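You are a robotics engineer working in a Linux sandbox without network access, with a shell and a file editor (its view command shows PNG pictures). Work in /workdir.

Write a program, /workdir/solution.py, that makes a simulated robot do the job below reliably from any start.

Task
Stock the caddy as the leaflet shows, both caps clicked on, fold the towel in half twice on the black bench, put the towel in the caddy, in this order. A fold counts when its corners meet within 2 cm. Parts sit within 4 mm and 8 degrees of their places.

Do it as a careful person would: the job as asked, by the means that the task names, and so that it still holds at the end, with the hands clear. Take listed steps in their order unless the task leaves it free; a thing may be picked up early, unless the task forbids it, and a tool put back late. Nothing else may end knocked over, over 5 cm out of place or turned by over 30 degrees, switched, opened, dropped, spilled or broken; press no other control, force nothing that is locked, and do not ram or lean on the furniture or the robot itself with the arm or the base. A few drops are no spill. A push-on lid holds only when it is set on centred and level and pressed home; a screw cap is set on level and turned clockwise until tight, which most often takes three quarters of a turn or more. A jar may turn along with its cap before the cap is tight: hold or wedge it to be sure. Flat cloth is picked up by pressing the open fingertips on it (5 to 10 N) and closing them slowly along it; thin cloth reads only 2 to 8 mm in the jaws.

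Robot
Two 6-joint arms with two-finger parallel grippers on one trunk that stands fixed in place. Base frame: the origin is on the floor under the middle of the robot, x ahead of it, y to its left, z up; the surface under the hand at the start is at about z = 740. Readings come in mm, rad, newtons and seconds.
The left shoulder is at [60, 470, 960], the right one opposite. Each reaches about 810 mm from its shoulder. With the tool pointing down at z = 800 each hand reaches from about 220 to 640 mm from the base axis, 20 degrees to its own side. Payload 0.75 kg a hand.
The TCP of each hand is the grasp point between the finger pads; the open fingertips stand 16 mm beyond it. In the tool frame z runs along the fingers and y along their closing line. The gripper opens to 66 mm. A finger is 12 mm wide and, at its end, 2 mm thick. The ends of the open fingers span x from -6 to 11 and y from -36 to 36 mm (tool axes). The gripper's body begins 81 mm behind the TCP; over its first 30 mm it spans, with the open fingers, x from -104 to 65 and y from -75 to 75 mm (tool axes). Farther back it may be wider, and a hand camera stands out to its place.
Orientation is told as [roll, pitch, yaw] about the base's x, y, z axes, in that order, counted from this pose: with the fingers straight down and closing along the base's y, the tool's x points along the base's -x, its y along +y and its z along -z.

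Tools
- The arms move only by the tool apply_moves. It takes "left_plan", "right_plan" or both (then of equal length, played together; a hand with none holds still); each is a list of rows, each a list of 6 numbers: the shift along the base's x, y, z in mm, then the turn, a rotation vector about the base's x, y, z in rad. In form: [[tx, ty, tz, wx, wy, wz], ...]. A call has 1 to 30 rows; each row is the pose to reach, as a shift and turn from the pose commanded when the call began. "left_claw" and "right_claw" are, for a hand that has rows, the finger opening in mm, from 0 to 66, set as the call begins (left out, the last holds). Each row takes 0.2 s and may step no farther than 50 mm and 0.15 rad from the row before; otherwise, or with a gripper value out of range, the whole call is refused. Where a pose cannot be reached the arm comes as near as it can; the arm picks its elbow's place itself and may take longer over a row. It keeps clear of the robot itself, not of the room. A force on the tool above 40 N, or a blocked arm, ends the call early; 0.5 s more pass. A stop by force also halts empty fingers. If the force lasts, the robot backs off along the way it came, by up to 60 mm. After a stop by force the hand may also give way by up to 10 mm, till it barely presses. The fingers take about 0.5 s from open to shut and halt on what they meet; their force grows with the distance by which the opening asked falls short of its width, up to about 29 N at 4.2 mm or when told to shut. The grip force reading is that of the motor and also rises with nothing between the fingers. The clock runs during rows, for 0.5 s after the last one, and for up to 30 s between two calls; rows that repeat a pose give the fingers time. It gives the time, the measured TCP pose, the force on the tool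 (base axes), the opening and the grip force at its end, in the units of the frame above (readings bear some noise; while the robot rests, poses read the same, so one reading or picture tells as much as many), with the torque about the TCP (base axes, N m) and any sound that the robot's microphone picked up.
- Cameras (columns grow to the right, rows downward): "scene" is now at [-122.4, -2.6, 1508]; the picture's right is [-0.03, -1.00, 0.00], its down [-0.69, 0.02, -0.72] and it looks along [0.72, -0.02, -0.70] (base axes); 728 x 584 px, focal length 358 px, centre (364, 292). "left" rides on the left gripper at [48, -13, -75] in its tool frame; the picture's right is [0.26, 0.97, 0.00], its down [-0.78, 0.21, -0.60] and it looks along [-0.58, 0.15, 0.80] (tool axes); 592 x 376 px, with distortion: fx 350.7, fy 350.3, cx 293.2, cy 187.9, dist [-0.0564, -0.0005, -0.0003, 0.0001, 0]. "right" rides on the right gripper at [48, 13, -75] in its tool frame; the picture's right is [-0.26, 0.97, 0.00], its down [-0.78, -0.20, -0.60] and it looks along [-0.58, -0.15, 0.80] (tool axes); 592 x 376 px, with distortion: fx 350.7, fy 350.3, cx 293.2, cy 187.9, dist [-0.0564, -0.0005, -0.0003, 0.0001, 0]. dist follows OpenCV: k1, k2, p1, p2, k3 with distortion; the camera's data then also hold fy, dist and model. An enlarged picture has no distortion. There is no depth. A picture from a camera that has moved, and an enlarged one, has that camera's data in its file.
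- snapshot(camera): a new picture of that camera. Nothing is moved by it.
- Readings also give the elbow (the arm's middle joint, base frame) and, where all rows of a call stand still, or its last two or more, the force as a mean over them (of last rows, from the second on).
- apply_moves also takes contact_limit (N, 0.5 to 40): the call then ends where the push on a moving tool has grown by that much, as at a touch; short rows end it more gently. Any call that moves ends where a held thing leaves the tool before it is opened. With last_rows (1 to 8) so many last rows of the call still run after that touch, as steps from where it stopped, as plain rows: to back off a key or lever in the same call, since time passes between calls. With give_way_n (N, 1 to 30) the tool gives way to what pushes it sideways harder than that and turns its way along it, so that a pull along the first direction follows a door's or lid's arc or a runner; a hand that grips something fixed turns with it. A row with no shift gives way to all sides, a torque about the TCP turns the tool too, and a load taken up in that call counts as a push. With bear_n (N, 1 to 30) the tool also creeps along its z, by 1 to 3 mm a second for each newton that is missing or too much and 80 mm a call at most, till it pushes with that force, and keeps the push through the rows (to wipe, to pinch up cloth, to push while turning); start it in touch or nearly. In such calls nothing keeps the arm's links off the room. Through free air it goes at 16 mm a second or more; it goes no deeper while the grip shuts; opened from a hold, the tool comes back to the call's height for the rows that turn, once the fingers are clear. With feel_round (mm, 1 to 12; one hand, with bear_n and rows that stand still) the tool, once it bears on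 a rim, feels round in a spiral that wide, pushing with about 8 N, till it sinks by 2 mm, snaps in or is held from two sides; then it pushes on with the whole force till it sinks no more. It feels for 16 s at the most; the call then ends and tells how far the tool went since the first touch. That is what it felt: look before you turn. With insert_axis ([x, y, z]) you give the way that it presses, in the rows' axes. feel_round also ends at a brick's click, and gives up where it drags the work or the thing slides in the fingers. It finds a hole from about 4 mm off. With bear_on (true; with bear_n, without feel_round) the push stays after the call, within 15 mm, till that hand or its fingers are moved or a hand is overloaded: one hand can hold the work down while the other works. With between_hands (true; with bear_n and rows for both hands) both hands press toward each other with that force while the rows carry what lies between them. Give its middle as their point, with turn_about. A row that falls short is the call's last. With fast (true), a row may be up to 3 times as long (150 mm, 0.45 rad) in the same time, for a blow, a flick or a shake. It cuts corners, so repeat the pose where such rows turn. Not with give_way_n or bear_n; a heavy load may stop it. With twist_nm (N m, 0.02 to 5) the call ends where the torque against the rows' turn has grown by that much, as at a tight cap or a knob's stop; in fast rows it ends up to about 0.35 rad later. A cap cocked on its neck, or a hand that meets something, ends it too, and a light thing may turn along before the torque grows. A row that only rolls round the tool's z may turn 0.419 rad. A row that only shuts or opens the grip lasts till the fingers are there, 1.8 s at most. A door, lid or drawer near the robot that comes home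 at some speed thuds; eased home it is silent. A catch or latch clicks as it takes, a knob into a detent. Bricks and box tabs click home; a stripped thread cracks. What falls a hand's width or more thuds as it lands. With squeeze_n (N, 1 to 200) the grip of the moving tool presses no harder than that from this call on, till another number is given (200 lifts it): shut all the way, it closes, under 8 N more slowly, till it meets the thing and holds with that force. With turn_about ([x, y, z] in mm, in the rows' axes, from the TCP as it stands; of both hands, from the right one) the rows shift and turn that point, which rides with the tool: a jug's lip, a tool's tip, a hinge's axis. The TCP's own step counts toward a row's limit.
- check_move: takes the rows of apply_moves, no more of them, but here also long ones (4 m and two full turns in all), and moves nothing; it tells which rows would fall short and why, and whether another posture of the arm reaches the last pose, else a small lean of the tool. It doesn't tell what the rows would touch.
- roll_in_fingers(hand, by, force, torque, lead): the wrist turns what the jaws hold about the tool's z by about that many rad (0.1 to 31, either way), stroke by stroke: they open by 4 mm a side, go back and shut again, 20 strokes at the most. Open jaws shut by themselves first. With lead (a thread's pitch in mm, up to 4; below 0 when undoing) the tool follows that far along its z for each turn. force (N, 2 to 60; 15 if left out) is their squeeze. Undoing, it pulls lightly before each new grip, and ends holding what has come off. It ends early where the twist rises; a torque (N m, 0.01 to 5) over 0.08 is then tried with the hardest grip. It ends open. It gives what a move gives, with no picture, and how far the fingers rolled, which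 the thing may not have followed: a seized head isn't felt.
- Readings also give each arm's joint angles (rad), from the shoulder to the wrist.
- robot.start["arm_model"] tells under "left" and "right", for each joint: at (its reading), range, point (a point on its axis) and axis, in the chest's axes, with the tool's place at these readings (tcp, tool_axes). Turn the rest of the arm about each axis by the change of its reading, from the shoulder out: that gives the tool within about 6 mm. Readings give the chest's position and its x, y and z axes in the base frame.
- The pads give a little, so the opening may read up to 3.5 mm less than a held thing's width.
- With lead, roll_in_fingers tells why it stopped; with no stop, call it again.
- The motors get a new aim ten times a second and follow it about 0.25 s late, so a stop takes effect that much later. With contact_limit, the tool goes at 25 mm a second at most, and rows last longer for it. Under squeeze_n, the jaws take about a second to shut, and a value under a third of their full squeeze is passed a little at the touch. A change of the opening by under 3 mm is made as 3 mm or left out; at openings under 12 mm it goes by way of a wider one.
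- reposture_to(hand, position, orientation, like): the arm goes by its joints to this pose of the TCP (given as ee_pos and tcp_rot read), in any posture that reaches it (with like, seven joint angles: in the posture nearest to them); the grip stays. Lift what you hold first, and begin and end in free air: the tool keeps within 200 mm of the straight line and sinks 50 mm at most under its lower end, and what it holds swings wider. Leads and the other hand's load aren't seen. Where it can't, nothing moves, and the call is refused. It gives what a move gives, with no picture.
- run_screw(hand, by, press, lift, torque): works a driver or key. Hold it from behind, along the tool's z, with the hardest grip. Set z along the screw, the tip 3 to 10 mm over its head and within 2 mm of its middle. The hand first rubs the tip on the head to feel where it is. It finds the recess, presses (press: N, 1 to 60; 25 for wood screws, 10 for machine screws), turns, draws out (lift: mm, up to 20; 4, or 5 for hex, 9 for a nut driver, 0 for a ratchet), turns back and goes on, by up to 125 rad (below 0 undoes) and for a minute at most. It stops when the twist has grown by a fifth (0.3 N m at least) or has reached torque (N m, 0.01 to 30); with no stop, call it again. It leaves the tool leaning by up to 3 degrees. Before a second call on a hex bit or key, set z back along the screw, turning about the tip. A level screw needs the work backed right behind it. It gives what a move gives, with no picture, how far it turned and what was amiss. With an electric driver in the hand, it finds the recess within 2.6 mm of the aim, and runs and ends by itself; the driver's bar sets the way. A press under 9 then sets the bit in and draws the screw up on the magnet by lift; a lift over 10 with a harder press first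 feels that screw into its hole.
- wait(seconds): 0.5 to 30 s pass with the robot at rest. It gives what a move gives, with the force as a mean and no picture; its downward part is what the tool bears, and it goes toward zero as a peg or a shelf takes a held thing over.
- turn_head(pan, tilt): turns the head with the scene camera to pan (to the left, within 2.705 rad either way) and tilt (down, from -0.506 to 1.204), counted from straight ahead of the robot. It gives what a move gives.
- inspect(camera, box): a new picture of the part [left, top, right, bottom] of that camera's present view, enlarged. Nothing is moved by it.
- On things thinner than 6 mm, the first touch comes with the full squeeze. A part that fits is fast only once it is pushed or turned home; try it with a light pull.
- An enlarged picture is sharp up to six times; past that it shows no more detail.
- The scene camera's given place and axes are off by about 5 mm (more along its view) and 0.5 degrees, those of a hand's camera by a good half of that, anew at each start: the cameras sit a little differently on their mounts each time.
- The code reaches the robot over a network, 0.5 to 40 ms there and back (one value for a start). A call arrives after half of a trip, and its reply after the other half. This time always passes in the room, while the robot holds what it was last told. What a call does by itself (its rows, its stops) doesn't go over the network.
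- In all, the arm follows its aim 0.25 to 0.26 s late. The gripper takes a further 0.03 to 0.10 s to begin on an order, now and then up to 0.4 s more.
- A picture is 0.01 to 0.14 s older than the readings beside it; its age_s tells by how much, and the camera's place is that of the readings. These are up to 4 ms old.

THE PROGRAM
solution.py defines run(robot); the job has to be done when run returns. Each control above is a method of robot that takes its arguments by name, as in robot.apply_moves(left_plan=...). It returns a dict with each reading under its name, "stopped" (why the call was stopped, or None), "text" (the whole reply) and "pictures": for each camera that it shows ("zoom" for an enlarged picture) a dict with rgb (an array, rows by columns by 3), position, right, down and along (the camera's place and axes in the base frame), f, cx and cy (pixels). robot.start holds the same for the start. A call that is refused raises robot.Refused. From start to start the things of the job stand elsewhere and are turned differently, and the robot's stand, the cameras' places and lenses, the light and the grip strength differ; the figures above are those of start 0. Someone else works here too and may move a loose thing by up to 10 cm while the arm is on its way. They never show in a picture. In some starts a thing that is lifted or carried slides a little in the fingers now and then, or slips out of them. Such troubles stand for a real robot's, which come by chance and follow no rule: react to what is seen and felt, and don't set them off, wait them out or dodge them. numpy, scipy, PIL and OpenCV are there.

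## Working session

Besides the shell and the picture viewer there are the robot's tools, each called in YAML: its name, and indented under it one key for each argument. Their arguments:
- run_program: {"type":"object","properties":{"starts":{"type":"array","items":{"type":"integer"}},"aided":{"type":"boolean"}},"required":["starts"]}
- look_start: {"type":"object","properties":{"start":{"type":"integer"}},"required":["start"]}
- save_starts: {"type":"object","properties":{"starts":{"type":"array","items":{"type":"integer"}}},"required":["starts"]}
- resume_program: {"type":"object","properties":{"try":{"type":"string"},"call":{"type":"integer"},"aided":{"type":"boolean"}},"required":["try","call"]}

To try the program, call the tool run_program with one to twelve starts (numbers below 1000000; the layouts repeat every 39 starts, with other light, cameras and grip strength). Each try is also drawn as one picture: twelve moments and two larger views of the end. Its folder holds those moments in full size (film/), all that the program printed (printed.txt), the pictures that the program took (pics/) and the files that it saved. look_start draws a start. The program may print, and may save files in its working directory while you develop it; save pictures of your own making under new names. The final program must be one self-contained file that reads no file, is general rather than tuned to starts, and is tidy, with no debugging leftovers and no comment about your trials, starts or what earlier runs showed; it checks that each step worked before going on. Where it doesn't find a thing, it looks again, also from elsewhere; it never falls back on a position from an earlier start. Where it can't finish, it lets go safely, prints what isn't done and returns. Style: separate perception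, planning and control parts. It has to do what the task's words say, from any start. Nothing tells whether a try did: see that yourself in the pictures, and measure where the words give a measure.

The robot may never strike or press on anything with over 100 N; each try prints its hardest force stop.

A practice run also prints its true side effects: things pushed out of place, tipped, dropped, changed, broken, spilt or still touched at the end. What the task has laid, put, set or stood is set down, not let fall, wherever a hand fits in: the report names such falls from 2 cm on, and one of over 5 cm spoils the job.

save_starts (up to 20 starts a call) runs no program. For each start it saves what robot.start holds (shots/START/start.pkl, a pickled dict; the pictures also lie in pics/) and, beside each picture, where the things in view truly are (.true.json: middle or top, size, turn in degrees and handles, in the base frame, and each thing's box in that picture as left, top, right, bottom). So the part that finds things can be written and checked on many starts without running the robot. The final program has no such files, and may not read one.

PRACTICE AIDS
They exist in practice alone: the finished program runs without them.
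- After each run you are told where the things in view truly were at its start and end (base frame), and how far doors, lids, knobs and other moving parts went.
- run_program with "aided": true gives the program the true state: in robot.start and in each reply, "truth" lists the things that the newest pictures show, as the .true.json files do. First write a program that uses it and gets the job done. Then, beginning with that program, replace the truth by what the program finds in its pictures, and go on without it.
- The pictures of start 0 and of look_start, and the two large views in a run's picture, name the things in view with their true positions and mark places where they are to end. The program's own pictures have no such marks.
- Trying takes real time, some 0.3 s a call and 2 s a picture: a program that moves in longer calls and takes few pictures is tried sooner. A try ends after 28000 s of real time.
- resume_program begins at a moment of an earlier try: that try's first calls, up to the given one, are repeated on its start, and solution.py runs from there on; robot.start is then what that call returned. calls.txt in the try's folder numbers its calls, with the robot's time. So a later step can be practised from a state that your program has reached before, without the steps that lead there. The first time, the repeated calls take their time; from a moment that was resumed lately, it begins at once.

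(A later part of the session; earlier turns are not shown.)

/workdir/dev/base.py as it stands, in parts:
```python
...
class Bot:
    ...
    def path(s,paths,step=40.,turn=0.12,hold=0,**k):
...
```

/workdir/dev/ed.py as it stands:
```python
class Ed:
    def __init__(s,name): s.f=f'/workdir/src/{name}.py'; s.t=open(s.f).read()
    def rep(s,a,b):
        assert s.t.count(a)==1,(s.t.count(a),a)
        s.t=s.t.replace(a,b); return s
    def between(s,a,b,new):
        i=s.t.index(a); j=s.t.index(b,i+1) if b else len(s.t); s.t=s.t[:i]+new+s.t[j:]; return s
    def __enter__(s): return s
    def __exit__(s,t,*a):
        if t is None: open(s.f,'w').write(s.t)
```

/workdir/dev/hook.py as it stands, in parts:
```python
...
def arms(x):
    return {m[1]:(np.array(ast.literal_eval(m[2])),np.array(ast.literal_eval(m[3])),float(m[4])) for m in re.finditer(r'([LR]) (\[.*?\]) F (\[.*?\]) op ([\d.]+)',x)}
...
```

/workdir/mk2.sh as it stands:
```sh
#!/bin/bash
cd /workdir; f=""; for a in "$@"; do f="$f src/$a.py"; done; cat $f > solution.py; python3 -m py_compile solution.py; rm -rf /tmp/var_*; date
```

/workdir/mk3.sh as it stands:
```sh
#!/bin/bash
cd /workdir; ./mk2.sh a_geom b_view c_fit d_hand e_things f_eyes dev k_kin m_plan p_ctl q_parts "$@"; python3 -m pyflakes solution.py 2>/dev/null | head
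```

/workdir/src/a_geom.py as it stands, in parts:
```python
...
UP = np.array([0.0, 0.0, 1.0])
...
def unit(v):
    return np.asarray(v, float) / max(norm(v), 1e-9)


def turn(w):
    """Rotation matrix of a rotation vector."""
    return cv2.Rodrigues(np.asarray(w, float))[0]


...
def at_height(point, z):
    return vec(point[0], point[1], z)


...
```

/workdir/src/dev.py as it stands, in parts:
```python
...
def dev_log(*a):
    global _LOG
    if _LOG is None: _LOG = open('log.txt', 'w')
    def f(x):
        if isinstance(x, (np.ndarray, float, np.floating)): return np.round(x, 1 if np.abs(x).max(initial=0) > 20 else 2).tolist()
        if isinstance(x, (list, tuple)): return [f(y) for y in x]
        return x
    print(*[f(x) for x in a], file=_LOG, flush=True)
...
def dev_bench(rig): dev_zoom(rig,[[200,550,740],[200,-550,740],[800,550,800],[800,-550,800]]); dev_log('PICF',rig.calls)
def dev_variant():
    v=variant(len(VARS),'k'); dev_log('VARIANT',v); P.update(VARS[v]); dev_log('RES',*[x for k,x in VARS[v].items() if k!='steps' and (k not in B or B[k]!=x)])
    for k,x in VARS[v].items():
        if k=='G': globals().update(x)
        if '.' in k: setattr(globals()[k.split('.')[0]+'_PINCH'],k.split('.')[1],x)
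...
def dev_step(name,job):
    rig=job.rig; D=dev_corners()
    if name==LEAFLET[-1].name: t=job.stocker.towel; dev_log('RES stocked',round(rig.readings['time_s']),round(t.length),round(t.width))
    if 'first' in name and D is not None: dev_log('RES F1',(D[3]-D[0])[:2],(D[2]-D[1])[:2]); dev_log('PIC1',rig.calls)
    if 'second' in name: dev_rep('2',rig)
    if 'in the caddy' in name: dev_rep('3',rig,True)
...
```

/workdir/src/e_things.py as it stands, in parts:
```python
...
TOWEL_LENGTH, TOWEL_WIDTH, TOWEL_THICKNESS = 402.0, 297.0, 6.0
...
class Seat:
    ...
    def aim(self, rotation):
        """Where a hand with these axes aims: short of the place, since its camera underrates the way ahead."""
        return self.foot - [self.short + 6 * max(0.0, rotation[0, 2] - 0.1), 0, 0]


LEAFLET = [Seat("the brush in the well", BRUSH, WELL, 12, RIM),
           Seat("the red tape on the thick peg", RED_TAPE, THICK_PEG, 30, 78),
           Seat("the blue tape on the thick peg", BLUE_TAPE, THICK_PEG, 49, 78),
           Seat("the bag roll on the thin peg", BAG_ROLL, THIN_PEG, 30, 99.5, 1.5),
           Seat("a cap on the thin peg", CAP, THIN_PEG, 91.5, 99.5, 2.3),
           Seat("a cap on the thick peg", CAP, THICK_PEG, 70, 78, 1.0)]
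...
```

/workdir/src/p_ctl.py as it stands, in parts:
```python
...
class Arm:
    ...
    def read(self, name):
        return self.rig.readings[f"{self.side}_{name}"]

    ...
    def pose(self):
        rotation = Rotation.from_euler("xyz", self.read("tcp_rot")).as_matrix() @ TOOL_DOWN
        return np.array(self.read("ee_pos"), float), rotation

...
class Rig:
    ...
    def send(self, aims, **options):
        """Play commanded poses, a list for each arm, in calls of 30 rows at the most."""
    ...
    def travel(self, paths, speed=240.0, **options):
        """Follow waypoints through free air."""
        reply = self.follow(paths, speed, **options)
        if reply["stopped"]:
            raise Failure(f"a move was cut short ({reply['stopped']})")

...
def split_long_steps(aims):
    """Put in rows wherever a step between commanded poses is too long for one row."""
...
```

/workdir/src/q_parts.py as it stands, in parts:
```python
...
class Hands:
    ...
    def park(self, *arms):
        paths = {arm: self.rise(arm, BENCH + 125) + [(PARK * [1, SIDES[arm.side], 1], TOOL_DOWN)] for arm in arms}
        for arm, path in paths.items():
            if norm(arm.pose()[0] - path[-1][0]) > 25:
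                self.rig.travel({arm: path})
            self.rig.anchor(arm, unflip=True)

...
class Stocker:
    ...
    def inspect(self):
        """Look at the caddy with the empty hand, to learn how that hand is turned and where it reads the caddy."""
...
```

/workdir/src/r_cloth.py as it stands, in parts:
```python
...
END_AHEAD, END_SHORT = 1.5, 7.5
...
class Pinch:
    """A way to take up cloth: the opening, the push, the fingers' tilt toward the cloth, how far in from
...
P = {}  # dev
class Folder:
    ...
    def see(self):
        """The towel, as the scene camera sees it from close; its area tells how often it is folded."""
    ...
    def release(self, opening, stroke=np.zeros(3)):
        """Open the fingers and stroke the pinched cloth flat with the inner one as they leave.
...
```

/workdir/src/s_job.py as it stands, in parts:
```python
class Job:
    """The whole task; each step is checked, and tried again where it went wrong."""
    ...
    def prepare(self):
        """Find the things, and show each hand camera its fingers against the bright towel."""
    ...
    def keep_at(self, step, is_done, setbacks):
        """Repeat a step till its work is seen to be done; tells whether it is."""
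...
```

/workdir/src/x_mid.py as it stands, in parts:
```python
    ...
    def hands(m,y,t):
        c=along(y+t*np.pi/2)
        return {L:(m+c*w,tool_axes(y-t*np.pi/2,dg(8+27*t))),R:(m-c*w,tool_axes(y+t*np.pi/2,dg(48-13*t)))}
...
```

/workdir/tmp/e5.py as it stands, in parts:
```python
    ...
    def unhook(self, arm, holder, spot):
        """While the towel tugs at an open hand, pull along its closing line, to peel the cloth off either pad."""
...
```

resume_program:
  try: "099_start48"
  call: 49
  aided: true

```text
start 48: the program ran to its end; ended at 98 s after 13 calls; force stops 0; side effects: caddy towel is still touched; picture: runs/102_start48/film.png
truly, at the start (base frame, mm): round brush middle [609.0, 299.0, 768.0], turned 67.0 degrees; red tape roll middle [354.0, 438.0, 749.0], turned -143.0 degrees; blue tape roll middle [387.0, 243.0, 749.0], turned 163.0 degrees; waste bag roll middle [280.0, 439.0, 770.0], turned -11.0 degrees; peg cap middle [248.0, 339.0, 748.0], turned 49.0 degrees; peg cap middle [434.0, 389.0, 748.0], turned -149.0 degrees; towel middle [452.0, -9.0, 743.0], its own corners [[294.0, 196.0, 743.0], [305.0, -206.0, 743.0], [602.0, -208.0, 743.0], [591.0, 194.0, 743.0]], 100% lying open; black bench top [514.0, -30.0, 740.0], turned 0.0 degrees; caddy top [360.0, -375.0, 744.0], turned -90.0 degrees; caddy middle [398.0, -375.0, 790.0], turned -90.0 degrees; leaflet middle [714.0, -281.0, 873.0], turned -88.0 degrees
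truly, at the end (base frame, mm): round brush middle [609.0, 299.0, 768.0], turned 67.0 degrees; red tape roll middle [354.0, 438.0, 749.0], turned -143.0 degrees; blue tape roll middle [343.0, 515.0, 749.0], turned 163.0 degrees; waste bag roll middle [280.0, 439.0, 770.0], turned -11.0 degrees; peg cap middle [248.0, 339.0, 748.0], turned 49.0 degrees; peg cap middle [405.0, 515.0, 748.0], turned -149.0 degrees; towel middle [447.0, -63.0, 747.0], its own corners [[311.0, 135.0, 743.0], [365.0, -263.0, 743.0], [537.0, -264.0, 744.0], [556.0, 127.0, 743.0]], 74% lying open; black bench top [514.0, -30.0, 740.0], turned 0.0 degrees; caddy top [360.0, -375.0, 744.0], turned -90.0 degrees; caddy middle [397.0, -375.0, 790.0], turned -90.0 degrees; leaflet middle [714.0, -281.0, 873.0], turned -88.0 degrees
```

resume_program:
  try: "099_start48"
  call: 49
  aided: true

```text
start 48: the program ran to its end; ended at 81 s after 9 calls; force stops 0; side effects: caddy towel is still touched; picture: runs/103_start48/film.png
truly, at the start (base frame, mm): round brush middle [609.0, 299.0, 768.0], turned 67.0 degrees; red tape roll middle [354.0, 438.0, 749.0], turned -143.0 degrees; blue tape roll middle [387.0, 243.0, 749.0], turned 163.0 degrees; waste bag roll middle [280.0, 439.0, 770.0], turned -11.0 degrees; peg cap middle [248.0, 339.0, 748.0], turned 49.0 degrees; peg cap middle [434.0, 389.0, 748.0], turned -149.0 degrees; towel middle [452.0, -9.0, 743.0], its own corners [[294.0, 196.0, 743.0], [305.0, -206.0, 743.0], [602.0, -208.0, 743.0], [591.0, 194.0, 743.0]], 100% lying open; black bench top [514.0, -30.0, 740.0], turned 0.0 degrees; caddy top [360.0, -375.0, 744.0], turned -90.0 degrees; caddy middle [398.0, -375.0, 790.0], turned -90.0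 degrees; leaflet middle [714.0, -281.0, 873.0], turned -88.0 degrees
truly, at the end (base frame, mm): round brush middle [609.0, 299.0, 768.0], turned 67.0 degrees; red tape roll middle [354.0, 438.0, 749.0], turned -143.0 degrees; blue tape roll middle [343.0, 515.0, 749.0], turned 163.0 degrees; waste bag roll middle [280.0, 439.0, 770.0], turned -11.0 degrees; peg cap middle [248.0, 339.0, 748.0], turned 49.0 degrees; peg cap middle [405.0, 515.0, 748.0], turned -149.0 degrees; towel middle [452.0, -19.0, 747.0], its own corners [[326.0, 176.0, 743.0], [372.0, -222.0, 750.0], [515.0, -227.0, 743.0], [584.0, 166.0, 743.0]], 76% lying open; black bench top [514.0, -30.0, 740.0], turned 0.0 degrees; caddy top [362.0, -374.0, 744.0], turned -90.0 degrees; caddy middle [400.0, -374.0, 790.0], turned -90.0 degrees; leaflet middle [714.0, -281.0, 873.0], turned -88.0 degrees
```

resume_program:
  try: "097_start4008"
  call: 438
  aided: true

```text
start 4008: the program ran to its end; ended at 474 s after 12 calls; force stops 0; side effects: none; picture: runs/104_start4008/film.png
truly, at the start (base frame, mm): round brush middle [310.0, 410.0, 768.0], turned 26.0 degrees; red tape roll middle [675.0, 265.0, 749.0], turned -99.0 degrees; blue tape roll middle [539.0, 311.0, 749.0], turned -87.0 degrees; waste bag roll middle [588.0, 238.0, 770.0], turned -40.0 degrees; peg cap middle [346.0, 257.0, 748.0], turned 78.0 degrees; peg cap middle [390.0, 355.0, 748.0], turned 82.0 degrees; towel middle [406.0, -28.0, 743.0], its own corners [[253.0, 180.0, 743.0], [255.0, -222.0, 743.0], [552.0, -230.0, 743.0], [550.0, 172.0, 743.0]], 100% lying open; black bench top [564.0, -30.0, 740.0], turned 0.0 degrees; caddy top [410.0, -375.0, 744.0], turned -90.0 degrees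; caddy middle [448.0, -375.0, 790.0], turned -90.0 degrees
truly, at the end (base frame, mm): red tape roll middle [572.0, -377.0, 779.0], turned 165.0 degrees; blue tape roll middle [572.0, -378.0, 798.0], turned 178.0 degrees; waste bag roll middle [572.0, -448.0, 800.0], turned -139.0 degrees; towel middle [422.0, 39.0, 745.0], its own corners [[317.0, 252.0, 743.0], [281.0, -145.0, 743.0], [526.0, -175.0, 743.0], [543.0, 226.0, 743.0]], 85% lying open; black bench top [564.0, -30.0, 740.0], turned 0.0 degrees; caddy top [410.0, -374.0, 744.0], turned -90.0 degrees; caddy middle [447.0, -374.0, 790.0], turned -90.0 degrees; leaflet middle [749.0, -245.0, 873.0], turned -96.0 degrees
```

```bash
cd /workdir && for d in $(ls -d runs/10[2-9]_*); do echo $d; grep -E "^RES|^PICH" $d/log.txt; done
```

```text
runs/102_start48
RES
PICH start 2 3
RES ('pull', 40, -25) lag 20.4 out 22 z 799 F [5.6, 18.2, -3.9] other 3.8 [-2.1, -8.7, 0.9]
RES ('pull', 65, -25) lag 20.7 out 46 z 796 F [4.9, 25.5, -5.6] other 3.8 [1.2, -17.4, 0.2]
RES stopped stopped in row 3 (right hand): the arm was blocked; the comm
RES ('pull', 80, -25) lag 41.2 out 41 z 796 F [-6.0, 0.4, 0.2] other 3.8 [-0.2, -2.9, -0.4]
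RES ('roll', 0.9, -0.9, 0.9, -0.9, 0) lag 2.9 out 39 z 798 F [-1.3, 1.9, -0.5] other 3.8 [1.5, -4.5, 0.9]
RES ('pull', 95, -25) lag 31.5 out 65 z 795 F [5.2, 18.3, -3.6] other 3.8 [1.6, -11.4, -1.3]
RES ('roll', 1.4, -1.4, 0) lag 9.4 out 104 z 795 F [3.3, -0.3, -2.0] other 3.7 [1.9, -2.3, 1.6]
PICH end 12 13
runs/103_start48
RES
PICH start 2 3
RES ('tilt', 30, -25, 0.6) lag 15.5 out 18 z 798 F [0.5, 13.2, 1.5] other 3.8 [-1.8, -7.6, 1.0]
RES ('tilt', 50, -25, 0.9) lag 26.5 out 72 z 794 F [0.4, 4.1, 7.7] other 3.8 [1.2, -1.1, 2.0]
RES ('tilt', 70, -25, 0.9) lag 9.9 out 73 z 794 F [9.6, 2.9, 8.1] other 3.8 [0.6, -0.8, 2.0]
RES ('roll', 0.9, -0.9, 0.9, -0.9, 0) lag 19.8 out 80 z 783 F [-5.6, 0.6, 1.9] other 3.8 [0.3, -0.1, 1.8]
PICH end 8 9
runs/104_start4008
RES
PICH start 2 3
RES stopped stopped in row 4 (right hand): the held thing left the tool;
RES ('pull', 25, -25) lag 21.8 out 43 z 801 F [-3.2, 2.3, 1.3] other 0.0 [0.8, 2.0, -0.4]
RES ('pull', 40, -25) lag 5.9 out 37 z 801 F [6.2, -4.9, -4.2] other 0.0 [0.7, 1.0, -0.2]
RES ('roll', 0.9, -0.9, 0.9, -0.9, 0) lag 4.0 out 34 z 803 F [3.3, -2.7, -1.9] other 0.0 [0.2, 1.1, -0.6]
RES ('pull', 60, -25) lag 7.8 out 57 z 803 F [5.5, -4.9, -3.6] other 0.0 [0.2, 0.1, 0.4]
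RES ('roll', 1.4, -1.4, 0) lag 3.4 out 58 z 804 F [4.1, -3.3, -4.0] other 0.0 [1.0, 1.3, 0.9]
PICH end 11 12
```

```bash
cd /workdir && tail -2 runs/102_start48/calls.txt && tail -2 runs/104_start4008/calls.txt && cat > src/x_hk2.py <<'E'
def run(robot):
    dev_variant()
    job=Job(robot); rig,st,fo=job.rig,job.stocker,job.folder
    fo.holding=[a for a in rig.arms.values() if a.opening<20]
    fo.release(54); job.hands.park(*rig.arms.values()); dev_bench(rig)
    if P.get('full'): st.filled=list(LEAFLET)
    job.prepare(); t=fo.see()[0]
    if P.get('full'): st.inspect()
    steps=[("the towel's first fold", fo.advance, lambda: fo.folds >= 1, 3),("the towel's second fold", fo.advance, lambda: fo.folds >= 2, 3),("the towel in the caddy", fo.advance, lambda: fo.stowed, 3)][:P.get('n',3)]
    while steps and job.keep_at(*steps[0][1:]):
        dev_step(steps[0][0], job); steps.pop(0)
E
cat > src/x_v.py <<'E'
B={}
VARS=[dict(n=1),dict(n=1,full=1)]
E
rm -rf /tmp/var_k; ./mk3.sh r_cloth x_v s_job x_hk2; sed -n '/^class Towel/,/^class [A-SU-Z]/p' src/e_things.py
```

```text
61 97.5 s snapshot
62 97.5 s inspect
449 474.2 s snapshot
450 474.3 s inspect
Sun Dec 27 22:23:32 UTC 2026
class Towel:
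    """The outline of the towel, lying so many layers thick."""

    def __init__(self, view, layers=1, base=BENCH):
        pixels = largest_outline(towel_tint(view) > 0.5)
        if pixels is None:
            raise Failure("the towel is not to be seen")
        self.top = base + layers * TOWEL_THICKNESS
        outline = view.at_level(pixels, self.top)
        outward = np.cross(np.roll(outline, -6, 0) - np.roll(outline, 6, 0), UP)
        outward *= np.sign(((outline - outline.mean(0)) * outward).sum())
        facing = ((view.eye - outline) * outward).sum(1) > 0
        outline[facing] = view.at_level(pixels[facing], base + 1.5)
        self.outline = outline * [1, 1, 0] + self.top * UP
        self.sighted = in_plain_sight(view, pixels)
        self.polygon = np.float32(self.outline[:, :2])
        self.area = cv2.contourArea(self.polygon)
        middle, lengthwise, self.length, self.width = enclosing_box(self.outline)
        self.middle = at_height(middle, self.top)
        self.left = max([lengthwise, -lengthwise, np.cross(UP, lengthwise), np.cross(lengthwise, UP)], key=lambda v: v[1])
        self.ahead = np.cross(self.left, UP)

    def corner(self, ahead, left):
        """The corner that lies farthest that way; each sign is 1 or -1."""
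        return self.outline[np.argmax(self.outline @ (ahead * self.ahead + left * self.left))]

    def shortfall(self):
        """How much shorter than they should be the open towel's long and short edges lie, at the worst."""
        length = min(norm(self.corner(end, 1) - self.corner(end, -1)) for end in (1, -1))
        width = min(norm(self.corner(1, side) - self.corner(-1, side)) for side in (1, -1))
        return TOWEL_LENGTH - length, TOWEL_WIDTH - width

    def midway(self, a, b):
        """The point halfway along a short edge, from its near corner to its far one, and its direction there.

        Where the robot's stand hides the near corner, the way is measured from the far one.
        """
        first, last = (int(np.linalg.norm(self.outline - corner, axis=1).argmin()) for corner in (a, b))
        ring, count = np.roll(self.outline, -first, 0), (last - first) % len(self.outline)
        run = ring[:count + 1] if count < len(ring) / 2 else np.roll(ring, -1, 0)[count - 1:][::-1]
        run = run[np.linspace(0, len(run) - 1, 9).astype(int)]
        marks = np.r_[0, np.cumsum(np.linalg.norm(np.diff(run, axis=0), axis=1))]
        whole = TOWEL_WIDTH if a[0] < STAND_SHADOW else marks[-1]
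        before, middle, after = (vec(*(np.interp(share * whole, marks + whole - marks[-1], column) for column in run.T))
                                 for share in (0.25, 0.5, 0.75))
        return middle, unit(after - before)

    def depth(self, point, bridged=False):
        """How far inside the outline a point lies, below 0 outside; bridged leaves out the notches that parts make."""
        polygon = cv2.convexHull(self.polygon) if bridged else self.polygon
        return cv2.pointPolygonTest(polygon, (float(point[0]), float(point[1])), True)

    def edge(self, point, way, half_width=10.0, span=40.0):
        """Where the line that runs this way through a point near the edge crosses it."""
        offsets = self.outline - point
        near = self.sighted & (np.abs(offsets @ np.cross(UP, way)) < half_width) & (np.abs(offsets @ way) < span)
        if near.sum() < 4:
            raise Failure("the towel's edge is not where it should be")
        return at_height(point + np.median(offsets[near] @ way) * way, self.top)
```

resume_program:
  try: "102_start48"
  call: 60
  aided: true

```text
start 48: the program ran to its end; ended at 244 s after 100 calls; force stops 0; side effects: none; picture: runs/105_start48/film.png
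truly, at the start (base frame, mm): round brush middle [609.0, 299.0, 768.0], turned 67.0 degrees; red tape roll middle [354.0, 438.0, 749.0], turned -143.0 degrees; blue tape roll middle [387.0, 243.0, 749.0], turned 163.0 degrees; waste bag roll middle [280.0, 439.0, 770.0], turned -11.0 degrees; peg cap middle [248.0, 339.0, 748.0], turned 49.0 degrees; peg cap middle [434.0, 389.0, 748.0], turned -149.0 degrees; towel middle [452.0, -9.0, 743.0], its own corners [[294.0, 196.0, 743.0], [305.0, -206.0, 743.0], [602.0, -208.0, 743.0], [591.0, 194.0, 743.0]], 100% lying open; black bench top [514.0, -30.0, 740.0], turned 0.0 degrees; caddy top [360.0, -375.0, 744.0], turned -90.0 degrees; caddy middle [398.0, -375.0, 790.0], turned -90.0 degrees; leaflet middle [714.0, -281.0, 873.0], turned -88.0 degrees
truly, at the end (base frame, mm): round brush middle [609.0, 299.0, 768.0], turned 67.0 degrees; red tape roll middle [354.0, 438.0, 749.0], turned -143.0 degrees; blue tape roll middle [343.0, 515.0, 749.0], turned 163.0 degrees; waste bag roll middle [280.0, 439.0, 770.0], turned -11.0 degrees; peg cap middle [248.0, 339.0, 748.0], turned 49.0 degrees; peg cap middle [405.0, 515.0, 748.0], turned -149.0 degrees; towel middle [437.0, 143.0, 746.0], its own corners [[498.0, 353.0, 743.0], [499.0, -47.0, 743.0], [502.0, -57.0, 745.0], [505.0, 340.0, 749.0]], 54% lying open; black bench top [514.0, -30.0, 740.0], turned 0.0 degrees; caddy top [360.0, -375.0, 744.0], turned -90.0 degrees; caddy middle [397.0, -375.0, 790.0], turned -90.0 degrees
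```

resume_program:
  try: "104_start4008"
  call: 448
  aided: true

```text
start 4008: the program ran to its end; ended at 605 s after 85 calls; force stops 0; side effects: none; picture: runs/106_start4008/film.png
truly, at the start (base frame, mm): round brush middle [310.0, 410.0, 768.0], turned 26.0 degrees; red tape roll middle [675.0, 265.0, 749.0], turned -99.0 degrees; blue tape roll middle [539.0, 311.0, 749.0], turned -87.0 degrees; waste bag roll middle [588.0, 238.0, 770.0], turned -40.0 degrees; peg cap middle [346.0, 257.0, 748.0], turned 78.0 degrees; peg cap middle [390.0, 355.0, 748.0], turned 82.0 degrees; towel middle [406.0, -28.0, 743.0], its own corners [[253.0, 180.0, 743.0], [255.0, -222.0, 743.0], [552.0, -230.0, 743.0], [550.0, 172.0, 743.0]], 100% lying open; black bench top [564.0, -30.0, 740.0], turned 0.0 degrees; caddy top [410.0, -375.0, 744.0], turned -90.0 degrees; caddy middle [448.0, -375.0, 790.0], turned -90.0 degrees
truly, at the end (base frame, mm): round brush middle [570.0, -302.0, 780.0], turned -61.0 degrees; red tape roll middle [572.0, -377.0, 779.0], turned 165.0 degrees; blue tape roll middle [572.0, -378.0, 798.0], turned 178.0 degrees; waste bag roll middle [572.0, -448.0, 800.0], turned -139.0 degrees; peg cap middle [572.0, -378.0, 818.0], turned 5.0 degrees; peg cap middle [572.0, -448.0, 840.0], turned -19.0 degrees; towel middle [443.0, 137.0, 746.0], its own corners [[496.0, 346.0, 743.0], [510.0, -53.0, 743.0], [510.0, -65.0, 747.0], [503.0, 335.0, 749.0]], 52% lying open; black bench top [564.0, -30.0, 740.0], turned 0.0 degrees; caddy top [410.0, -374.0, 744.0], turned -90.0 degrees; caddy middle [447.0, -374.0, 790.0], turned -90.0 degrees
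```

```bash
cd /workdir && for d in $(ls -d runs/10[5-9]_*); do echo $d; grep -E "^RES|^PIC|^towel" $d/log.txt | cut -c1-150; done
```

```text
runs/105_start48
RES 1
PICF 10
towel [454.0, -53.8, 746.0] 412.1 247.4 0.73 corners [320.3, 144.8] [375.3, -254.3] [553.8, -251.9] [566.2, 138.3] true [[311.0, 135.0, 743.0], [365.0
towel [453.9, -53.8, 746.0] 412.1 247.4 0.73 corners [320.3, 144.9] [377.4, -255.5] [553.9, -251.8] [566.2, 138.4] true [[311.0, 135.0, 743.0], [365.0
towel [388.4, -52.2, 746.0] 402.6 307.9 0.98 corners [227.7, 135.7] [265.5, -258.7] [552.6, -235.7] [504.0, 154.4] true [[198.0, 126.0, 743.0], [255.0
RES is 403 308
towel [388.4, -52.4, 746.0] 402.3 307.8 0.98 corners [227.7, 135.3] [263.5, -257.6] [551.2, -237.2] [503.6, 154.8] true [[198.0, 126.0, 743.0], [255.0
towel [421.7, -45.5, 746.0] 411.1 309.8 0.98 corners [240.9, 133.5] [305.5, -257.0] [597.5, -222.3] [538.9, 151.1] true [[233.0, 124.0, 743.0], [295.0
RES is 411 310
towel [421.7, -45.5, 746.0] 411.1 309.8 0.98 corners [240.9, 133.5] [305.5, -257.0] [597.5, -222.3] [538.9, 151.1] true [[233.0, 124.0, 743.0], [295.0
towel [415.9, -17.1, 746.0] 415.2 310.9 0.99 corners [232.8, 163.9] [305.9, -231.4] [589.2, -197.0] [530.9, 193.2] true [[225.0, 154.0, 743.0], [294.0
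RES is 415 311
towel [415.8, -17.3, 746.0] 414.4 311.2 0.99 corners [232.9, 164.1] [303.9, -230.5] [589.2, -196.9] [530.5, 193.5] true [[225.0, 154.0, 743.0], [294.0
RES sh -10.3 -9.3
RES op 5.9 4.2
towel [450.8, 156.9, 752.0] 414.1 151.4 0.48 corners [378.2, 355.5] [373.1, -48.9] [510.4, -45.0] [513.7, 353.5] true [[498.0, 353.0, 743.0], [499.0, 
RES is 414 151
RES F1 [7.0, -13.0] [3.0, -10.0]
PIC1 100
runs/106_start4008
RES 1 1
PICF 10
towel [430.8, 33.9, 746.0] 403.5 262.6 0.81 corners [326.0, 247.7] [286.1, -148.1] [532.4, -178.2] [549.5, 218.6] true [[317.0, 252.0, 743.0], [281.0,
towel [430.9, 33.9, 746.0] 403.5 262.6 0.81 corners [326.0, 247.7] [286.1, -148.1] [532.4, -178.2] [550.6, 217.9] true [[317.0, 252.0, 743.0], [281.0,
towel [492.9, 30.2, 746.0] 397.7 311.5 0.96 corners [355.5, 239.5] [331.4, -154.5] [621.0, -176.4] [644.3, 206.1] true [[347.0, 245.0, 743.0], [326.0,
RES is 398 312
towel [493.0, 30.3, 746.0] 398.5 310.8 0.96 corners [355.5, 239.6] [331.4, -154.5] [621.0, -176.4] [644.3, 206.1] true [[347.0, 245.0, 743.0], [326.0,
towel [490.4, 50.5, 746.0] 405.7 303.5 0.96 corners [351.4, 261.7] [336.0, -133.4] [619.1, -158.1] [645.7, 234.0] true [[343.0, 266.0, 743.0], [331.0,
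RES is 406 304
towel [490.3, 50.6, 746.0] 405.3 303.7 0.96 corners [352.3, 261.9] [336.0, -133.3] [619.1, -158.0] [645.7, 234.1] true [[343.0, 266.0, 743.0], [331.0,
RES sh -10.7 -2.6
RES op 4.1 4.1
towel [450.4, 132.5, 752.0] 407.7 160.0 0.47 corners [367.2, 325.0] [374.6, -67.3] [514.3, -68.9] [511.3, 326.7] true [[496.0, 346.0, 743.0], [510.0, 
RES is 408 160
RES F1 [7.0, -11.0] [0.0, -12.0]
PIC1 85
```

```bash
cd /workdir
python3 - <<'P'
import sys; sys.path.insert(0,'dev')
from ed import Ed
with Ed('r_cloth') as e:
    e.rep("RIDGE_PINCH = Pinch(54, 3.0, 0.0, 0, 0, 9.5, 1.5, 7.5)","RIDGE_PINCH = Pinch(54, 3.0, 0.0, 0, 0, 9.5, 1.5, 6.7)")
    e.rep("END_AHEAD, END_SHORT = 1.5, 7.5","END_AHEAD, END_SHORT = 1.5, 10.5")
    e.rep("""            self.rig.travel({arm: [(position + step, axes) for step in (stroke, off + aside)]}, 110)
""","""            self.rig.travel({arm: [(position + step, axes) for step in (stroke, off + aside)]}, 110)
            if self.holding and (position + off + aside - arm.pose()[0]) @ unit(aside) > 7:
                self.unhook(arm)
""")
    e.rep("""    def drop(self, arm):""",'''    def unhook(self, arm):
        """Wring the towel off an open hand's fingertip: the left hand draws it taut, and the open one rolls."""
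        rig = self.rig
        rig.send({arm: [(arm.aim[0] + 18 * UP, arm.aim[1])]})
        for _ in range(P.get('rounds', 2)):
            position, axes = rig.left.aim
            rig.send({rig.left: [(position + [0, far, 0], axes) for far in (10, 20, 30)]})
            position, axes = arm.aim
            rig.send(split_long_steps({arm: [(position, axes @ turn([0, 0, roll])) for roll in (1.4, -1.4, 0)]}))
            dev_log("RES unhook", *[(a.pose()[0], a.read("force"), a.opening) for a in rig.arms.values()])  # dev

    def drop(self, arm):''')
P
grep -n "def unit" -A3 src/a_geom.py
cat > src/x_hk2.py <<'E'
def run(robot):
    dev_variant()
    job=Job(robot); rig,st,fo=job.rig,job.stocker,job.folder
    fo.holding=sorted(rig.arms.values(),key=lambda a:-a.opening)
    rig.travel({a:[(at_height(a.pose()[0],763),a.pose()[1])] for a in fo.holding},60)
    fo.release(54); job.hands.park(*rig.arms.values()); dev_bench(rig)
E
cat > src/x_v.py <<'E'
B={}
VARS=[{}]
E
rm -rf /tmp/var_k; ./mk3.sh r_cloth x_v s_job x_hk2
```

```text
37:def unit(v):
38-    return np.asarray(v, float) / max(norm(v), 1e-9)
39-
40-
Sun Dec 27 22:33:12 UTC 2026
```

resume_program:
  try: "099_start48"
  call: 45
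  aided: true

```text
start 48: the program ran to its end; ended at 107 s after 21 calls; force stops 0; side effects: none; picture: runs/107_start48/film.png
truly, at the start (base frame, mm): round brush middle [609.0, 299.0, 768.0], turned 67.0 degrees; red tape roll middle [354.0, 438.0, 749.0], turned -143.0 degrees; blue tape roll middle [387.0, 243.0, 749.0], turned 163.0 degrees; waste bag roll middle [280.0, 439.0, 770.0], turned -11.0 degrees; peg cap middle [248.0, 339.0, 748.0], turned 49.0 degrees; peg cap middle [434.0, 389.0, 748.0], turned -149.0 degrees; towel middle [452.0, -9.0, 743.0], its own corners [[294.0, 196.0, 743.0], [305.0, -206.0, 743.0], [602.0, -208.0, 743.0], [591.0, 194.0, 743.0]], 100% lying open; black bench top [514.0, -30.0, 740.0], turned 0.0 degrees; caddy top [360.0, -375.0, 744.0], turned -90.0 degrees; caddy middle [398.0, -375.0, 790.0], turned -90.0 degrees; leaflet middle [714.0, -281.0, 873.0], turned -88.0 degrees
truly, at the end (base frame, mm): round brush middle [609.0, 299.0, 768.0], turned 67.0 degrees; red tape roll middle [354.0, 438.0, 749.0], turned -143.0 degrees; blue tape roll middle [343.0, 515.0, 749.0], turned 163.0 degrees; waste bag roll middle [280.0, 439.0, 770.0], turned -11.0 degrees; peg cap middle [248.0, 339.0, 748.0], turned 49.0 degrees; peg cap middle [405.0, 515.0, 748.0], turned -149.0 degrees; towel middle [456.0, 41.0, 747.0], its own corners [[316.0, 234.0, 743.0], [390.0, -161.0, 743.0], [516.0, -174.0, 743.0], [577.0, 223.0, 743.0]], 73% lying open; black bench top [514.0, -30.0, 740.0], turned 0.0 degrees; caddy top [360.0, -375.0, 744.0], turned -90.0 degrees; caddy middle [398.0, -375.0, 790.0], turned -90.0 degrees
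```

resume_program:
  try: "099_start40"
  call: 49
  aided: true

```text
start 40: the program ran to its end; ended at 122 s after 21 calls; force stops 0; side effects: none; picture: runs/108_start40/film.png
truly, at the start (base frame, mm): round brush middle [244.0, 275.0, 768.0], turned 168.0 degrees; red tape roll middle [540.0, 407.0, 749.0], turned -113.0 degrees; blue tape roll middle [335.0, 242.0, 749.0], turned -109.0 degrees; waste bag roll middle [310.0, 405.0, 770.0], turned 28.0 degrees; peg cap middle [614.0, 235.0, 748.0], turned -56.0 degrees; peg cap middle [620.0, 350.0, 748.0], turned 21.0 degrees; towel middle [419.0, -24.0, 743.0], its own corners [[274.0, 190.0, 743.0], [261.0, -212.0, 743.0], [557.0, -231.0, 743.0], [571.0, 170.0, 743.0]], 100% lying open; black bench top [514.0, -30.0, 740.0], turned 0.0 degrees; caddy top [360.0, -375.0, 744.0], turned -90.0 degrees; caddy middle [398.0, -375.0, 790.0], turned -90.0 degrees
truly, at the end (base frame, mm): round brush middle [244.0, 275.0, 768.0], turned 168.0 degrees; red tape roll middle [406.0, 515.0, 749.0], turned -113.0 degrees; blue tape roll middle [467.0, 515.0, 749.0], turned -109.0 degrees; waste bag roll middle [344.0, 515.0, 770.0], turned 28.0 degrees; peg cap middle [614.0, 235.0, 748.0], turned -56.0 degrees; peg cap middle [620.0, 350.0, 748.0], turned 21.0 degrees; towel middle [407.0, -13.0, 747.0], its own corners [[334.0, 207.0, 743.0], [284.0, -188.0, 743.0], [534.0, -204.0, 743.0], [486.0, 194.0, 743.0]], 73% lying open; black bench top [514.0, -30.0, 740.0], turned 0.0 degrees; caddy top [360.0, -375.0, 744.0], turned -90.0 degrees; caddy middle [398.0, -375.0, 790.0], turned -90.0 degrees; leaflet middle [713.0, -358.0, 873.0], turned -93.0 degrees
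```

resume_program:
  try: "054_start1"
  call: 47
  aided: true

```text
start 1: the program ran to its end; ended at 96 s after 14 calls; force stops 0; side effects: none; picture: runs/109_start1/film.png
truly, at the start (base frame, mm): round brush middle [244.0, 275.0, 768.0], turned 168.0 degrees; red tape roll middle [540.0, 407.0, 749.0], turned -113.0 degrees; blue tape roll middle [335.0, 242.0, 749.0], turned -109.0 degrees; waste bag roll middle [310.0, 405.0, 770.0], turned 28.0 degrees; peg cap middle [614.0, 235.0, 748.0], turned -56.0 degrees; peg cap middle [620.0, 350.0, 748.0], turned 21.0 degrees; towel middle [419.0, -24.0, 743.0], its own corners [[274.0, 190.0, 743.0], [261.0, -212.0, 743.0], [557.0, -231.0, 743.0], [571.0, 170.0, 743.0]], 100% lying open; black bench top [514.0, -30.0, 740.0], turned 0.0 degrees; caddy top [360.0, -375.0, 744.0], turned -90.0 degrees; caddy middle [398.0, -375.0, 790.0], turned -90.0 degrees
truly, at the end (base frame, mm): round brush middle [244.0, 275.0, 768.0], turned 168.0 degrees; red tape roll middle [407.0, 513.0, 749.0], turned -115.0 degrees; blue tape roll middle [464.0, 516.0, 749.0], turned -109.0 degrees; waste bag roll middle [345.0, 513.0, 770.0], turned 29.0 degrees; peg cap middle [614.0, 235.0, 748.0], turned -56.0 degrees; peg cap middle [620.0, 350.0, 748.0], turned 21.0 degrees; towel middle [416.0, -25.0, 744.0], its own corners [[296.0, 185.0, 743.0], [283.0, -213.0, 743.0], [531.0, -229.0, 743.0], [543.0, 168.0, 743.0]], 90% lying open; black bench top [514.0, -30.0, 740.0], turned 0.0 degrees; caddy top [360.0, -375.0, 744.0], turned -90.0 degrees; caddy middle [398.0, -375.0, 790.0], turned -90.0 degrees; leaflet middle [713.0, -358.0, 873.0], turned -93.0 degrees
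```

resume_program:
  try: "097_start4008"
  call: 434
  aided: true

```text
start 4008: the program ran to its end; ended at 486 s after 21 calls; force stops 0; side effects: none; picture: runs/110_start4008/film.png
truly, at the start (base frame, mm): round brush middle [310.0, 410.0, 768.0], turned 26.0 degrees; red tape roll middle [675.0, 265.0, 749.0], turned -99.0 degrees; blue tape roll middle [539.0, 311.0, 749.0], turned -87.0 degrees; waste bag roll middle [588.0, 238.0, 770.0], turned -40.0 degrees; peg cap middle [346.0, 257.0, 748.0], turned 78.0 degrees; peg cap middle [390.0, 355.0, 748.0], turned 82.0 degrees; towel middle [406.0, -28.0, 743.0], its own corners [[253.0, 180.0, 743.0], [255.0, -222.0, 743.0], [552.0, -230.0, 743.0], [550.0, 172.0, 743.0]], 100% lying open; black bench top [564.0, -30.0, 740.0], turned 0.0 degrees; caddy top [410.0, -375.0, 744.0], turned -90.0 degrees; caddy middle [448.0, -375.0, 790.0], turned -90.0 degrees
truly, at the end (base frame, mm): round brush middle [570.0, -302.0, 780.0], turned -61.0 degrees; red tape roll middle [572.0, -377.0, 779.0], turned 165.0 degrees; blue tape roll middle [572.0, -378.0, 798.0], turned 178.0 degrees; waste bag roll middle [572.0, -448.0, 800.0], turned -139.0 degrees; peg cap middle [572.0, -378.0, 818.0], turned 5.0 degrees; peg cap middle [572.0, -448.0, 840.0], turned -19.0 degrees; towel middle [416.0, 47.0, 746.0], its own corners [[315.0, 262.0, 743.0], [272.0, -136.0, 743.0], [524.0, -166.0, 743.0], [536.0, 236.0, 743.0]], 84% lying open; black bench top [564.0, -30.0, 740.0], turned 0.0 degrees; caddy top [410.0, -374.0, 744.0], turned -90.0 degrees; caddy middle [447.0, -374.0, 790.0], turned -90.0 degrees
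```

```bash
cd /workdir && for d in $(ls -d runs/10[7-9]_* runs/110_*); do echo $d; head -13 $d/log.txt | tail -11| cut -c1-170; done
```

```text
runs/107_start48
 # 2 66.0 apply L [447.3, 167.0, 771.4] F [-2.8, 1.5, 2.2] op 3.8 R [454.0, -191.8, 771.9] F [-1.5, -0.6, 3.0] op 8.0  
 # 3 67.1 apply R [453.2, -192.2, 770.4] F [-3.4, -1.2, 1.9] op 54.4 {'right_claw': 54.0} 
 # 4 68.6 apply R [446.5, -222.6, 797.5] F [8.4, 12.3, -4.4] op 54.2  
 # 5 69.3 apply R [443.7, -224.2, 812.0] F [0.0, 8.5, -5.8] op 54.2  
 # 6 70.5 apply L [436.8, 166.3, 771.3] F [7.1, -17.4, -1.8] op 3.8  
 # 7 77.0 apply R [453.8, -243.6, 817.0] F [-3.5, -2.6, -1.0] op 54.4  
 # 8 80.1 apply R [458.2, -244.0, 816.2] F [8.1, 4.3, -1.5] op 54.4  
RES unhook [[449.0, 194.6, 771.5], [1.9, -0.9, 1.0], 3.8] [[458.2, -244.0, 816.2], [8.1, 4.3, -1.5], 54.4]
 # 9 81.2 apply L [444.9, 224.0, 763.7] F [8.1, -6.2, -4.7] op 3.8  
 # 10 87.8 apply R [453.3, -243.3, 817.3] F [-5.6, -2.2, -2.1] op 54.4  
 # 11 90.9 apply R [457.8, -243.1, 817.5] F [5.5, 2.3, -2.7] op 54.4  
runs/108_start40
 # 2 79.9 apply L [416.9, 146.1, 770.0] F [0.6, -2.3, 3.5] op 7.1 R [405.6, -198.9, 769.5] F [-2.8, -0.8, 3.4] op 4.3  
 # 3 81.2 apply L [417.0, 146.9, 769.5] F [-0.2, 0.3, 2.7] op 54.2 {'left_claw': 54.0} 
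 # 4 82.8 apply L [408.6, 173.2, 797.5] F [5.2, -16.4, -4.4] op 54.4  
 # 5 83.5 apply L [406.6, 174.7, 811.1] F [-1.9, -11.1, -6.2] op 54.4  
 # 6 84.6 apply L [404.4, 189.0, 816.1] F [4.9, -21.6, -5.5] op 54.5  
 # 7 91.1 apply L [404.1, 186.4, 819.2] F [1.7, -21.6, -6.2] op 50.5  
 # 8 94.2 apply L [425.4, 229.3, 815.8] F [5.1, -3.1, -1.6] op 54.2  
RES unhook [[425.4, 229.3, 815.8], [5.1, -3.1, -1.6], 54.2] [[410.3, -200.0, 770.1], [0.4, 0.5, 2.4], 4.3]
 # 9 95.4 apply L [423.9, 257.5, 813.9] F [6.6, -5.0, -3.4] op 54.2  
 # 10 101.9 apply L [422.6, 261.6, 815.4] F [-0.2, 0.4, -2.8] op 54.2  
 # 11 104.8 apply L [423.0, 259.2, 815.2] F [1.1, -0.9, -1.9] op 54.2  
runs/109_start1
 # 2 77.0 apply L [420.7, 148.6, 770.5] F [-4.1, 4.6, 2.9] op 8.7 R [409.8, -202.4, 770.8] F [-0.7, -0.9, 2.4] op 4.2  
 # 3 78.3 apply L [421.8, 147.7, 770.2] F [-1.5, 1.0, 2.9] op 53.7 {'left_claw': 54.0} 
 # 4 79.9 apply L [427.5, 195.6, 796.2] F [8.2, -6.4, -3.8] op 53.7  
 # 5 81.2 apply L [430.1, 195.1, 836.3] F [0.8, 0.2, -5.1] op 59.7 {'left_claw': 60.0} 
 # 6 82.5 apply R [409.5, -202.7, 770.1] F [-0.7, -0.7, 1.7] op 54.6 {'right_claw': 54.0} 
 # 7 84.0 apply R [406.8, -249.8, 796.6] F [7.8, 5.5, -4.5] op 54.6  
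 # 8 85.4 apply R [408.9, -249.1, 836.1] F [-0.1, 0.0, -5.5] op 60.6 {'right_claw': 60.0} 
 # 9 90.3 apply L [345.2, 477.5, 1038.6] F [0.6, -0.5, -4.2] op 59.7  
 # 10 91.1 repos L [344.4, 481.0, 1033.5] F [6.0, -1.6, 2.2] op 59.7 {'hand': 'left'} 
 # 11 95.6 apply R [344.1, -476.2, 1037.0] F [0.0, 1.1, -4.8] op 60.6  
 # 12 96.3 repos R [344.5, -480.3, 1035.2] F [6.7, 1.5, 2.5] op 60.6 {'hand': 'right'} 
runs/110_start4008
 # 2 444.9 apply L [395.1, 155.3, 769.2] F [-0.8, -0.1, 3.1] op 13.2 R [404.6, -208.9, 768.2] F [-3.9, -1.9, 3.0] op 5.7  
 # 3 446.0 apply L [395.0, 155.2, 768.7] F [0.4, -1.2, 1.8] op 53.5 {'left_claw': 54.0} 
 # 4 447.5 apply L [386.9, 191.0, 793.2] F [5.2, -13.5, -5.0] op 53.7  
 # 5 448.3 apply L [385.1, 192.6, 808.6] F [1.6, -12.2, -5.7] op 53.7  
 # 6 449.9 apply L [393.9, 239.3, 810.5] F [-2.6, 2.2, -0.5] op 53.7  ['stopped in row 3 (right hand): the held thing left the tool; the commanded pose is now the measure
 # 7 456.5 apply L [394.2, 241.3, 811.9] F [-5.7, 6.3, 1.1] op 53.7  
 # 8 459.1 apply L [393.9, 236.2, 810.0] F [0.9, -1.9, -0.5] op 53.7  
RES unhook [[393.9, 236.2, 810.0], [0.9, -1.9, -0.5], 53.7] [[406.6, -207.3, 768.8], [0.7, 1.6, -0.4], 0.0]
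 # 9 460.2 apply L [393.4, 265.7, 806.7] F [7.1, -5.7, -4.0] op 53.7  
 # 10 466.8 apply L [392.7, 270.9, 808.7] F [-3.9, 3.2, 0.2] op 53.7  
 # 11 469.3 apply L [393.3, 266.1, 807.5] F [5.6, -4.3, -2.9] op 53.7  
```

```bash
cd /workdir && ls runs | tail -5 && wc -l runs/054_start1/calls.txt && sed -n '40,48p;86,100p' runs/054_start1/calls.txt | cut -c1-100; head -3 runs/054_start1/log.txt | cut -c1-150; grep -n "unhook" src/r_cloth.py; python3 - <<'P'
import re,glob,numpy as np
A=[]
for r in sorted(glob.glob('/workdir/runs/*_start*')):
    n=int(r.split('/')[-1][:3])
    if n<73: continue
    try: L=open(r+'/log.txt').read().split('\n')
    except: continue
    for l in L:
        m=re.match(r'towel \[.*?\] ([\d.]+) ([\d.]+) ([\d.]+) corners',l)
        if m: A.append(float(m[3]))
h,e=np.histogram(A,np.arange(0.2,1.06,0.02)); print([(round(a,2),int(b)) for a,b in zip(e,h) if b])
P
```

```text
106_start4008
107_start48
108_start40
109_start1
110_start4008
127 runs/054_start1/calls.txt
40 64.8 s snapshot
41 64.8 s snapshot
42 65.7 s apply_moves
43 66.6 s apply_moves
44 68.1 s apply_moves
45 73.4 s apply_moves
46 74.9 s apply_moves
47 76.0 s apply_moves
48 77.1 s apply_moves
86 133.1 s reposture_to
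87 136.8 s apply_moves
88 137.5 s reposture_to
89 137.5 s inspect
90 137.6 s inspect
91 137.7 s inspect
92 137.8 s inspect
93 137.9 s inspect
94 143.1 s apply_moves
95 143.1 s snapshot
96 143.1 s snapshot
97 145.7 s apply_moves
98 146.4 s apply_moves
99 146.4 s snapshot
100 146.5 s snapshot
VARIANT 0
RES
 # 2 97.7 repos L [341.0, 481.6, 1035.1] F [3.0, 1.2, 0.5] op 59.7 {'hand': 'left'} 
148:                self.unhook(arm)
152:    def unhook(self, arm):
161:            dev_log("RES unhook", *[(a.pose()[0], a.read("force"), a.opening) for a in rig.arms.values()])  # dev
[(np.float64(0.2), 13), (np.float64(0.22), 279), (np.float64(0.24), 270), (np.float64(0.26), 4), (np.float64(0.4), 4), (np.float64(0.44), 27), (np.float64(0.46), 157), (np.float64(0.48), 55), (np.float64(0.5), 2), (np.float64(0.58), 3), (np.float64(0.6), 1), (np.float64(0.72), 2), (np.float64(0.8), 2), (np.float64(0.86), 1), (np.float64(0.92), 1), (np.float64(0.94), 6), (np.float64(0.96), 17), (np.float64(0.98), 95), (np.float64(1.0), 71), (np.float64(1.02), 29), (np.float64(1.04), 5)]
```

```bash
cd /workdir && grep -n "158.3 s" runs/054_start1/calls.txt; python3 - <<'P'
import sys; sys.path.insert(0,'dev')
from ed import Ed
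with Ed('r_cloth') as e:
    e.rep("""        folds = int(np.clip(np.round(np.log2(TOWEL_LENGTH * TOWEL_WIDTH / rough.area)), 0, 2))
""","""        folds = sum(rough.area < share * TOWEL_LENGTH * TOWEL_WIDTH for share in (0.56, 0.34))
""")
P
sed -i 's/^VARS=.*/VARS=[{}]/' src/x_v.py; rm -rf /tmp/var_k; ./mk3.sh r_cloth x_v s_job x_hk2
```

```text
106:106 158.3 s apply_moves
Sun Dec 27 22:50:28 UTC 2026
```

resume_program:
  try: "054_start1"
  call: 106
  aided: true

```text
start 1: the program ran to its end; ended at 200 s after 21 calls; force stops 0; side effects: caddy towel is still touched; picture: runs/111_start1/film.png
truly, at the start (base frame, mm): round brush middle [244.0, 275.0, 768.0], turned 168.0 degrees; red tape roll middle [540.0, 407.0, 749.0], turned -113.0 degrees; blue tape roll middle [335.0, 242.0, 749.0], turned -109.0 degrees; waste bag roll middle [310.0, 405.0, 770.0], turned 28.0 degrees; peg cap middle [614.0, 235.0, 748.0], turned -56.0 degrees; peg cap middle [620.0, 350.0, 748.0], turned 21.0 degrees; towel middle [419.0, -24.0, 743.0], its own corners [[274.0, 190.0, 743.0], [261.0, -212.0, 743.0], [557.0, -231.0, 743.0], [571.0, 170.0, 743.0]], 100% lying open; black bench top [514.0, -30.0, 740.0], turned 0.0 degrees; caddy top [360.0, -375.0, 744.0], turned -90.0 degrees; caddy middle [398.0, -375.0, 790.0], turned -90.0 degrees
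truly, at the end (base frame, mm): round brush middle [244.0, 275.0, 768.0], turned 168.0 degrees; red tape roll middle [407.0, 513.0, 749.0], turned -115.0 degrees; blue tape roll middle [464.0, 516.0, 749.0], turned -109.0 degrees; waste bag roll middle [345.0, 513.0, 770.0], turned 29.0 degrees; peg cap middle [614.0, 235.0, 748.0], turned -56.0 degrees; peg cap middle [620.0, 350.0, 748.0], turned 21.0 degrees; towel middle [373.0, -429.0, 835.0], its own corners [[331.0, -269.0, 791.0], [285.0, -543.0, 891.0], [259.0, -530.0, 910.0], [489.0, -346.0, 784.0]], 31% lying open; black bench top [514.0, -30.0, 740.0], turned 0.0 degrees; caddy top [360.0, -375.0, 744.0], turned -90.0 degrees; caddy middle [398.0, -375.0, 790.0], turned -90.0 degrees; leaflet middle [713.0, -358.0, 873.0], turned -93.0 degrees
```

```bash
cd /workdir && for d in $(ls -d runs/111_*); do echo $d; head -22 $d/log.txt | tail -20| cut -c1-170; done
```

```text
runs/111_start1
 # 2 159.3 apply L [435.5, 144.9, 770.3] F [-3.0, 3.8, 2.6] op 3.6 R [440.8, -197.5, 770.1] F [-3.5, -2.2, 2.3] op 6.9  
 # 3 160.6 apply R [441.5, -197.0, 769.8] F [-1.0, -0.9, 1.7] op 54.3 {'right_claw': 54.0} 
 # 4 162.2 apply R [433.6, -229.9, 798.0] F [7.0, 12.3, -4.2] op 54.3  
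 # 5 162.9 apply R [431.1, -230.9, 813.1] F [1.0, 9.3, -6.1] op 54.3  
 # 6 164.0 apply L [421.3, 144.2, 771.0] F [5.6, -17.7, -1.8] op 3.9  
 # 7 170.7 apply R [436.9, -239.4, 817.9] F [-0.8, 3.6, -1.4] op 54.6  
 # 8 173.4 apply R [432.4, -224.1, 818.2] F [5.0, 13.1, -3.4] op 54.3  
RES unhook [[425.8, 154.6, 771.2], [0.5, -9.1, 0.4], 3.6] [[432.4, -224.1, 818.2], [5.0, 13.1, -3.4], 54.3]
 # 9 174.6 apply L [420.7, 166.6, 773.5] F [5.7, -20.5, -1.8] op 3.9  
 # 10 181.2 apply R [431.8, -227.4, 819.5] F [-4.9, 5.7, -2.6] op 55.2  
 # 11 183.9 apply R [426.9, -212.1, 819.9] F [2.4, 18.0, -4.2] op 54.3  
RES unhook [[423.4, 174.2, 773.8], [0.3, -13.3, 0.1], 3.9] [[426.9, -212.1, 819.9], [2.4, 18.0, -4.2], 54.3]
 # 12 185.2 apply R [429.8, -207.6, 860.8] F [2.3, 16.1, -8.4] op 60.0 {'right_claw': 60.0} 
 # 13 186.6 apply L [435.5, 203.6, 771.4] F [-1.0, 1.4, 1.8] op 54.0 {'left_claw': 54.0} 
 # 14 188.1 apply L [439.6, 250.6, 797.7] F [8.3, -4.7, -3.4] op 54.0  
 # 15 189.4 apply L [442.9, 250.0, 839.6] F [-0.9, -0.8, -5.2] op 60.0 {'left_claw': 60.0} 
 # 16 193.9 apply R [342.6, -477.3, 1036.3] F [0.0, 0.0, -5.3] op 60.3  
 # 17 194.7 repos R [343.1, -479.8, 1033.4] F [7.4, 1.2, 2.5] op 60.3 {'hand': 'right'} 
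 # 18 199.6 apply L [343.5, 477.3, 1039.7] F [0.1, -0.1, -4.1] op 60.0  
 # 19 200.4 repos L [344.2, 481.2, 1036.1] F [4.6, 0.0, 2.3] op 60.0 {'hand': 'left'} 
```

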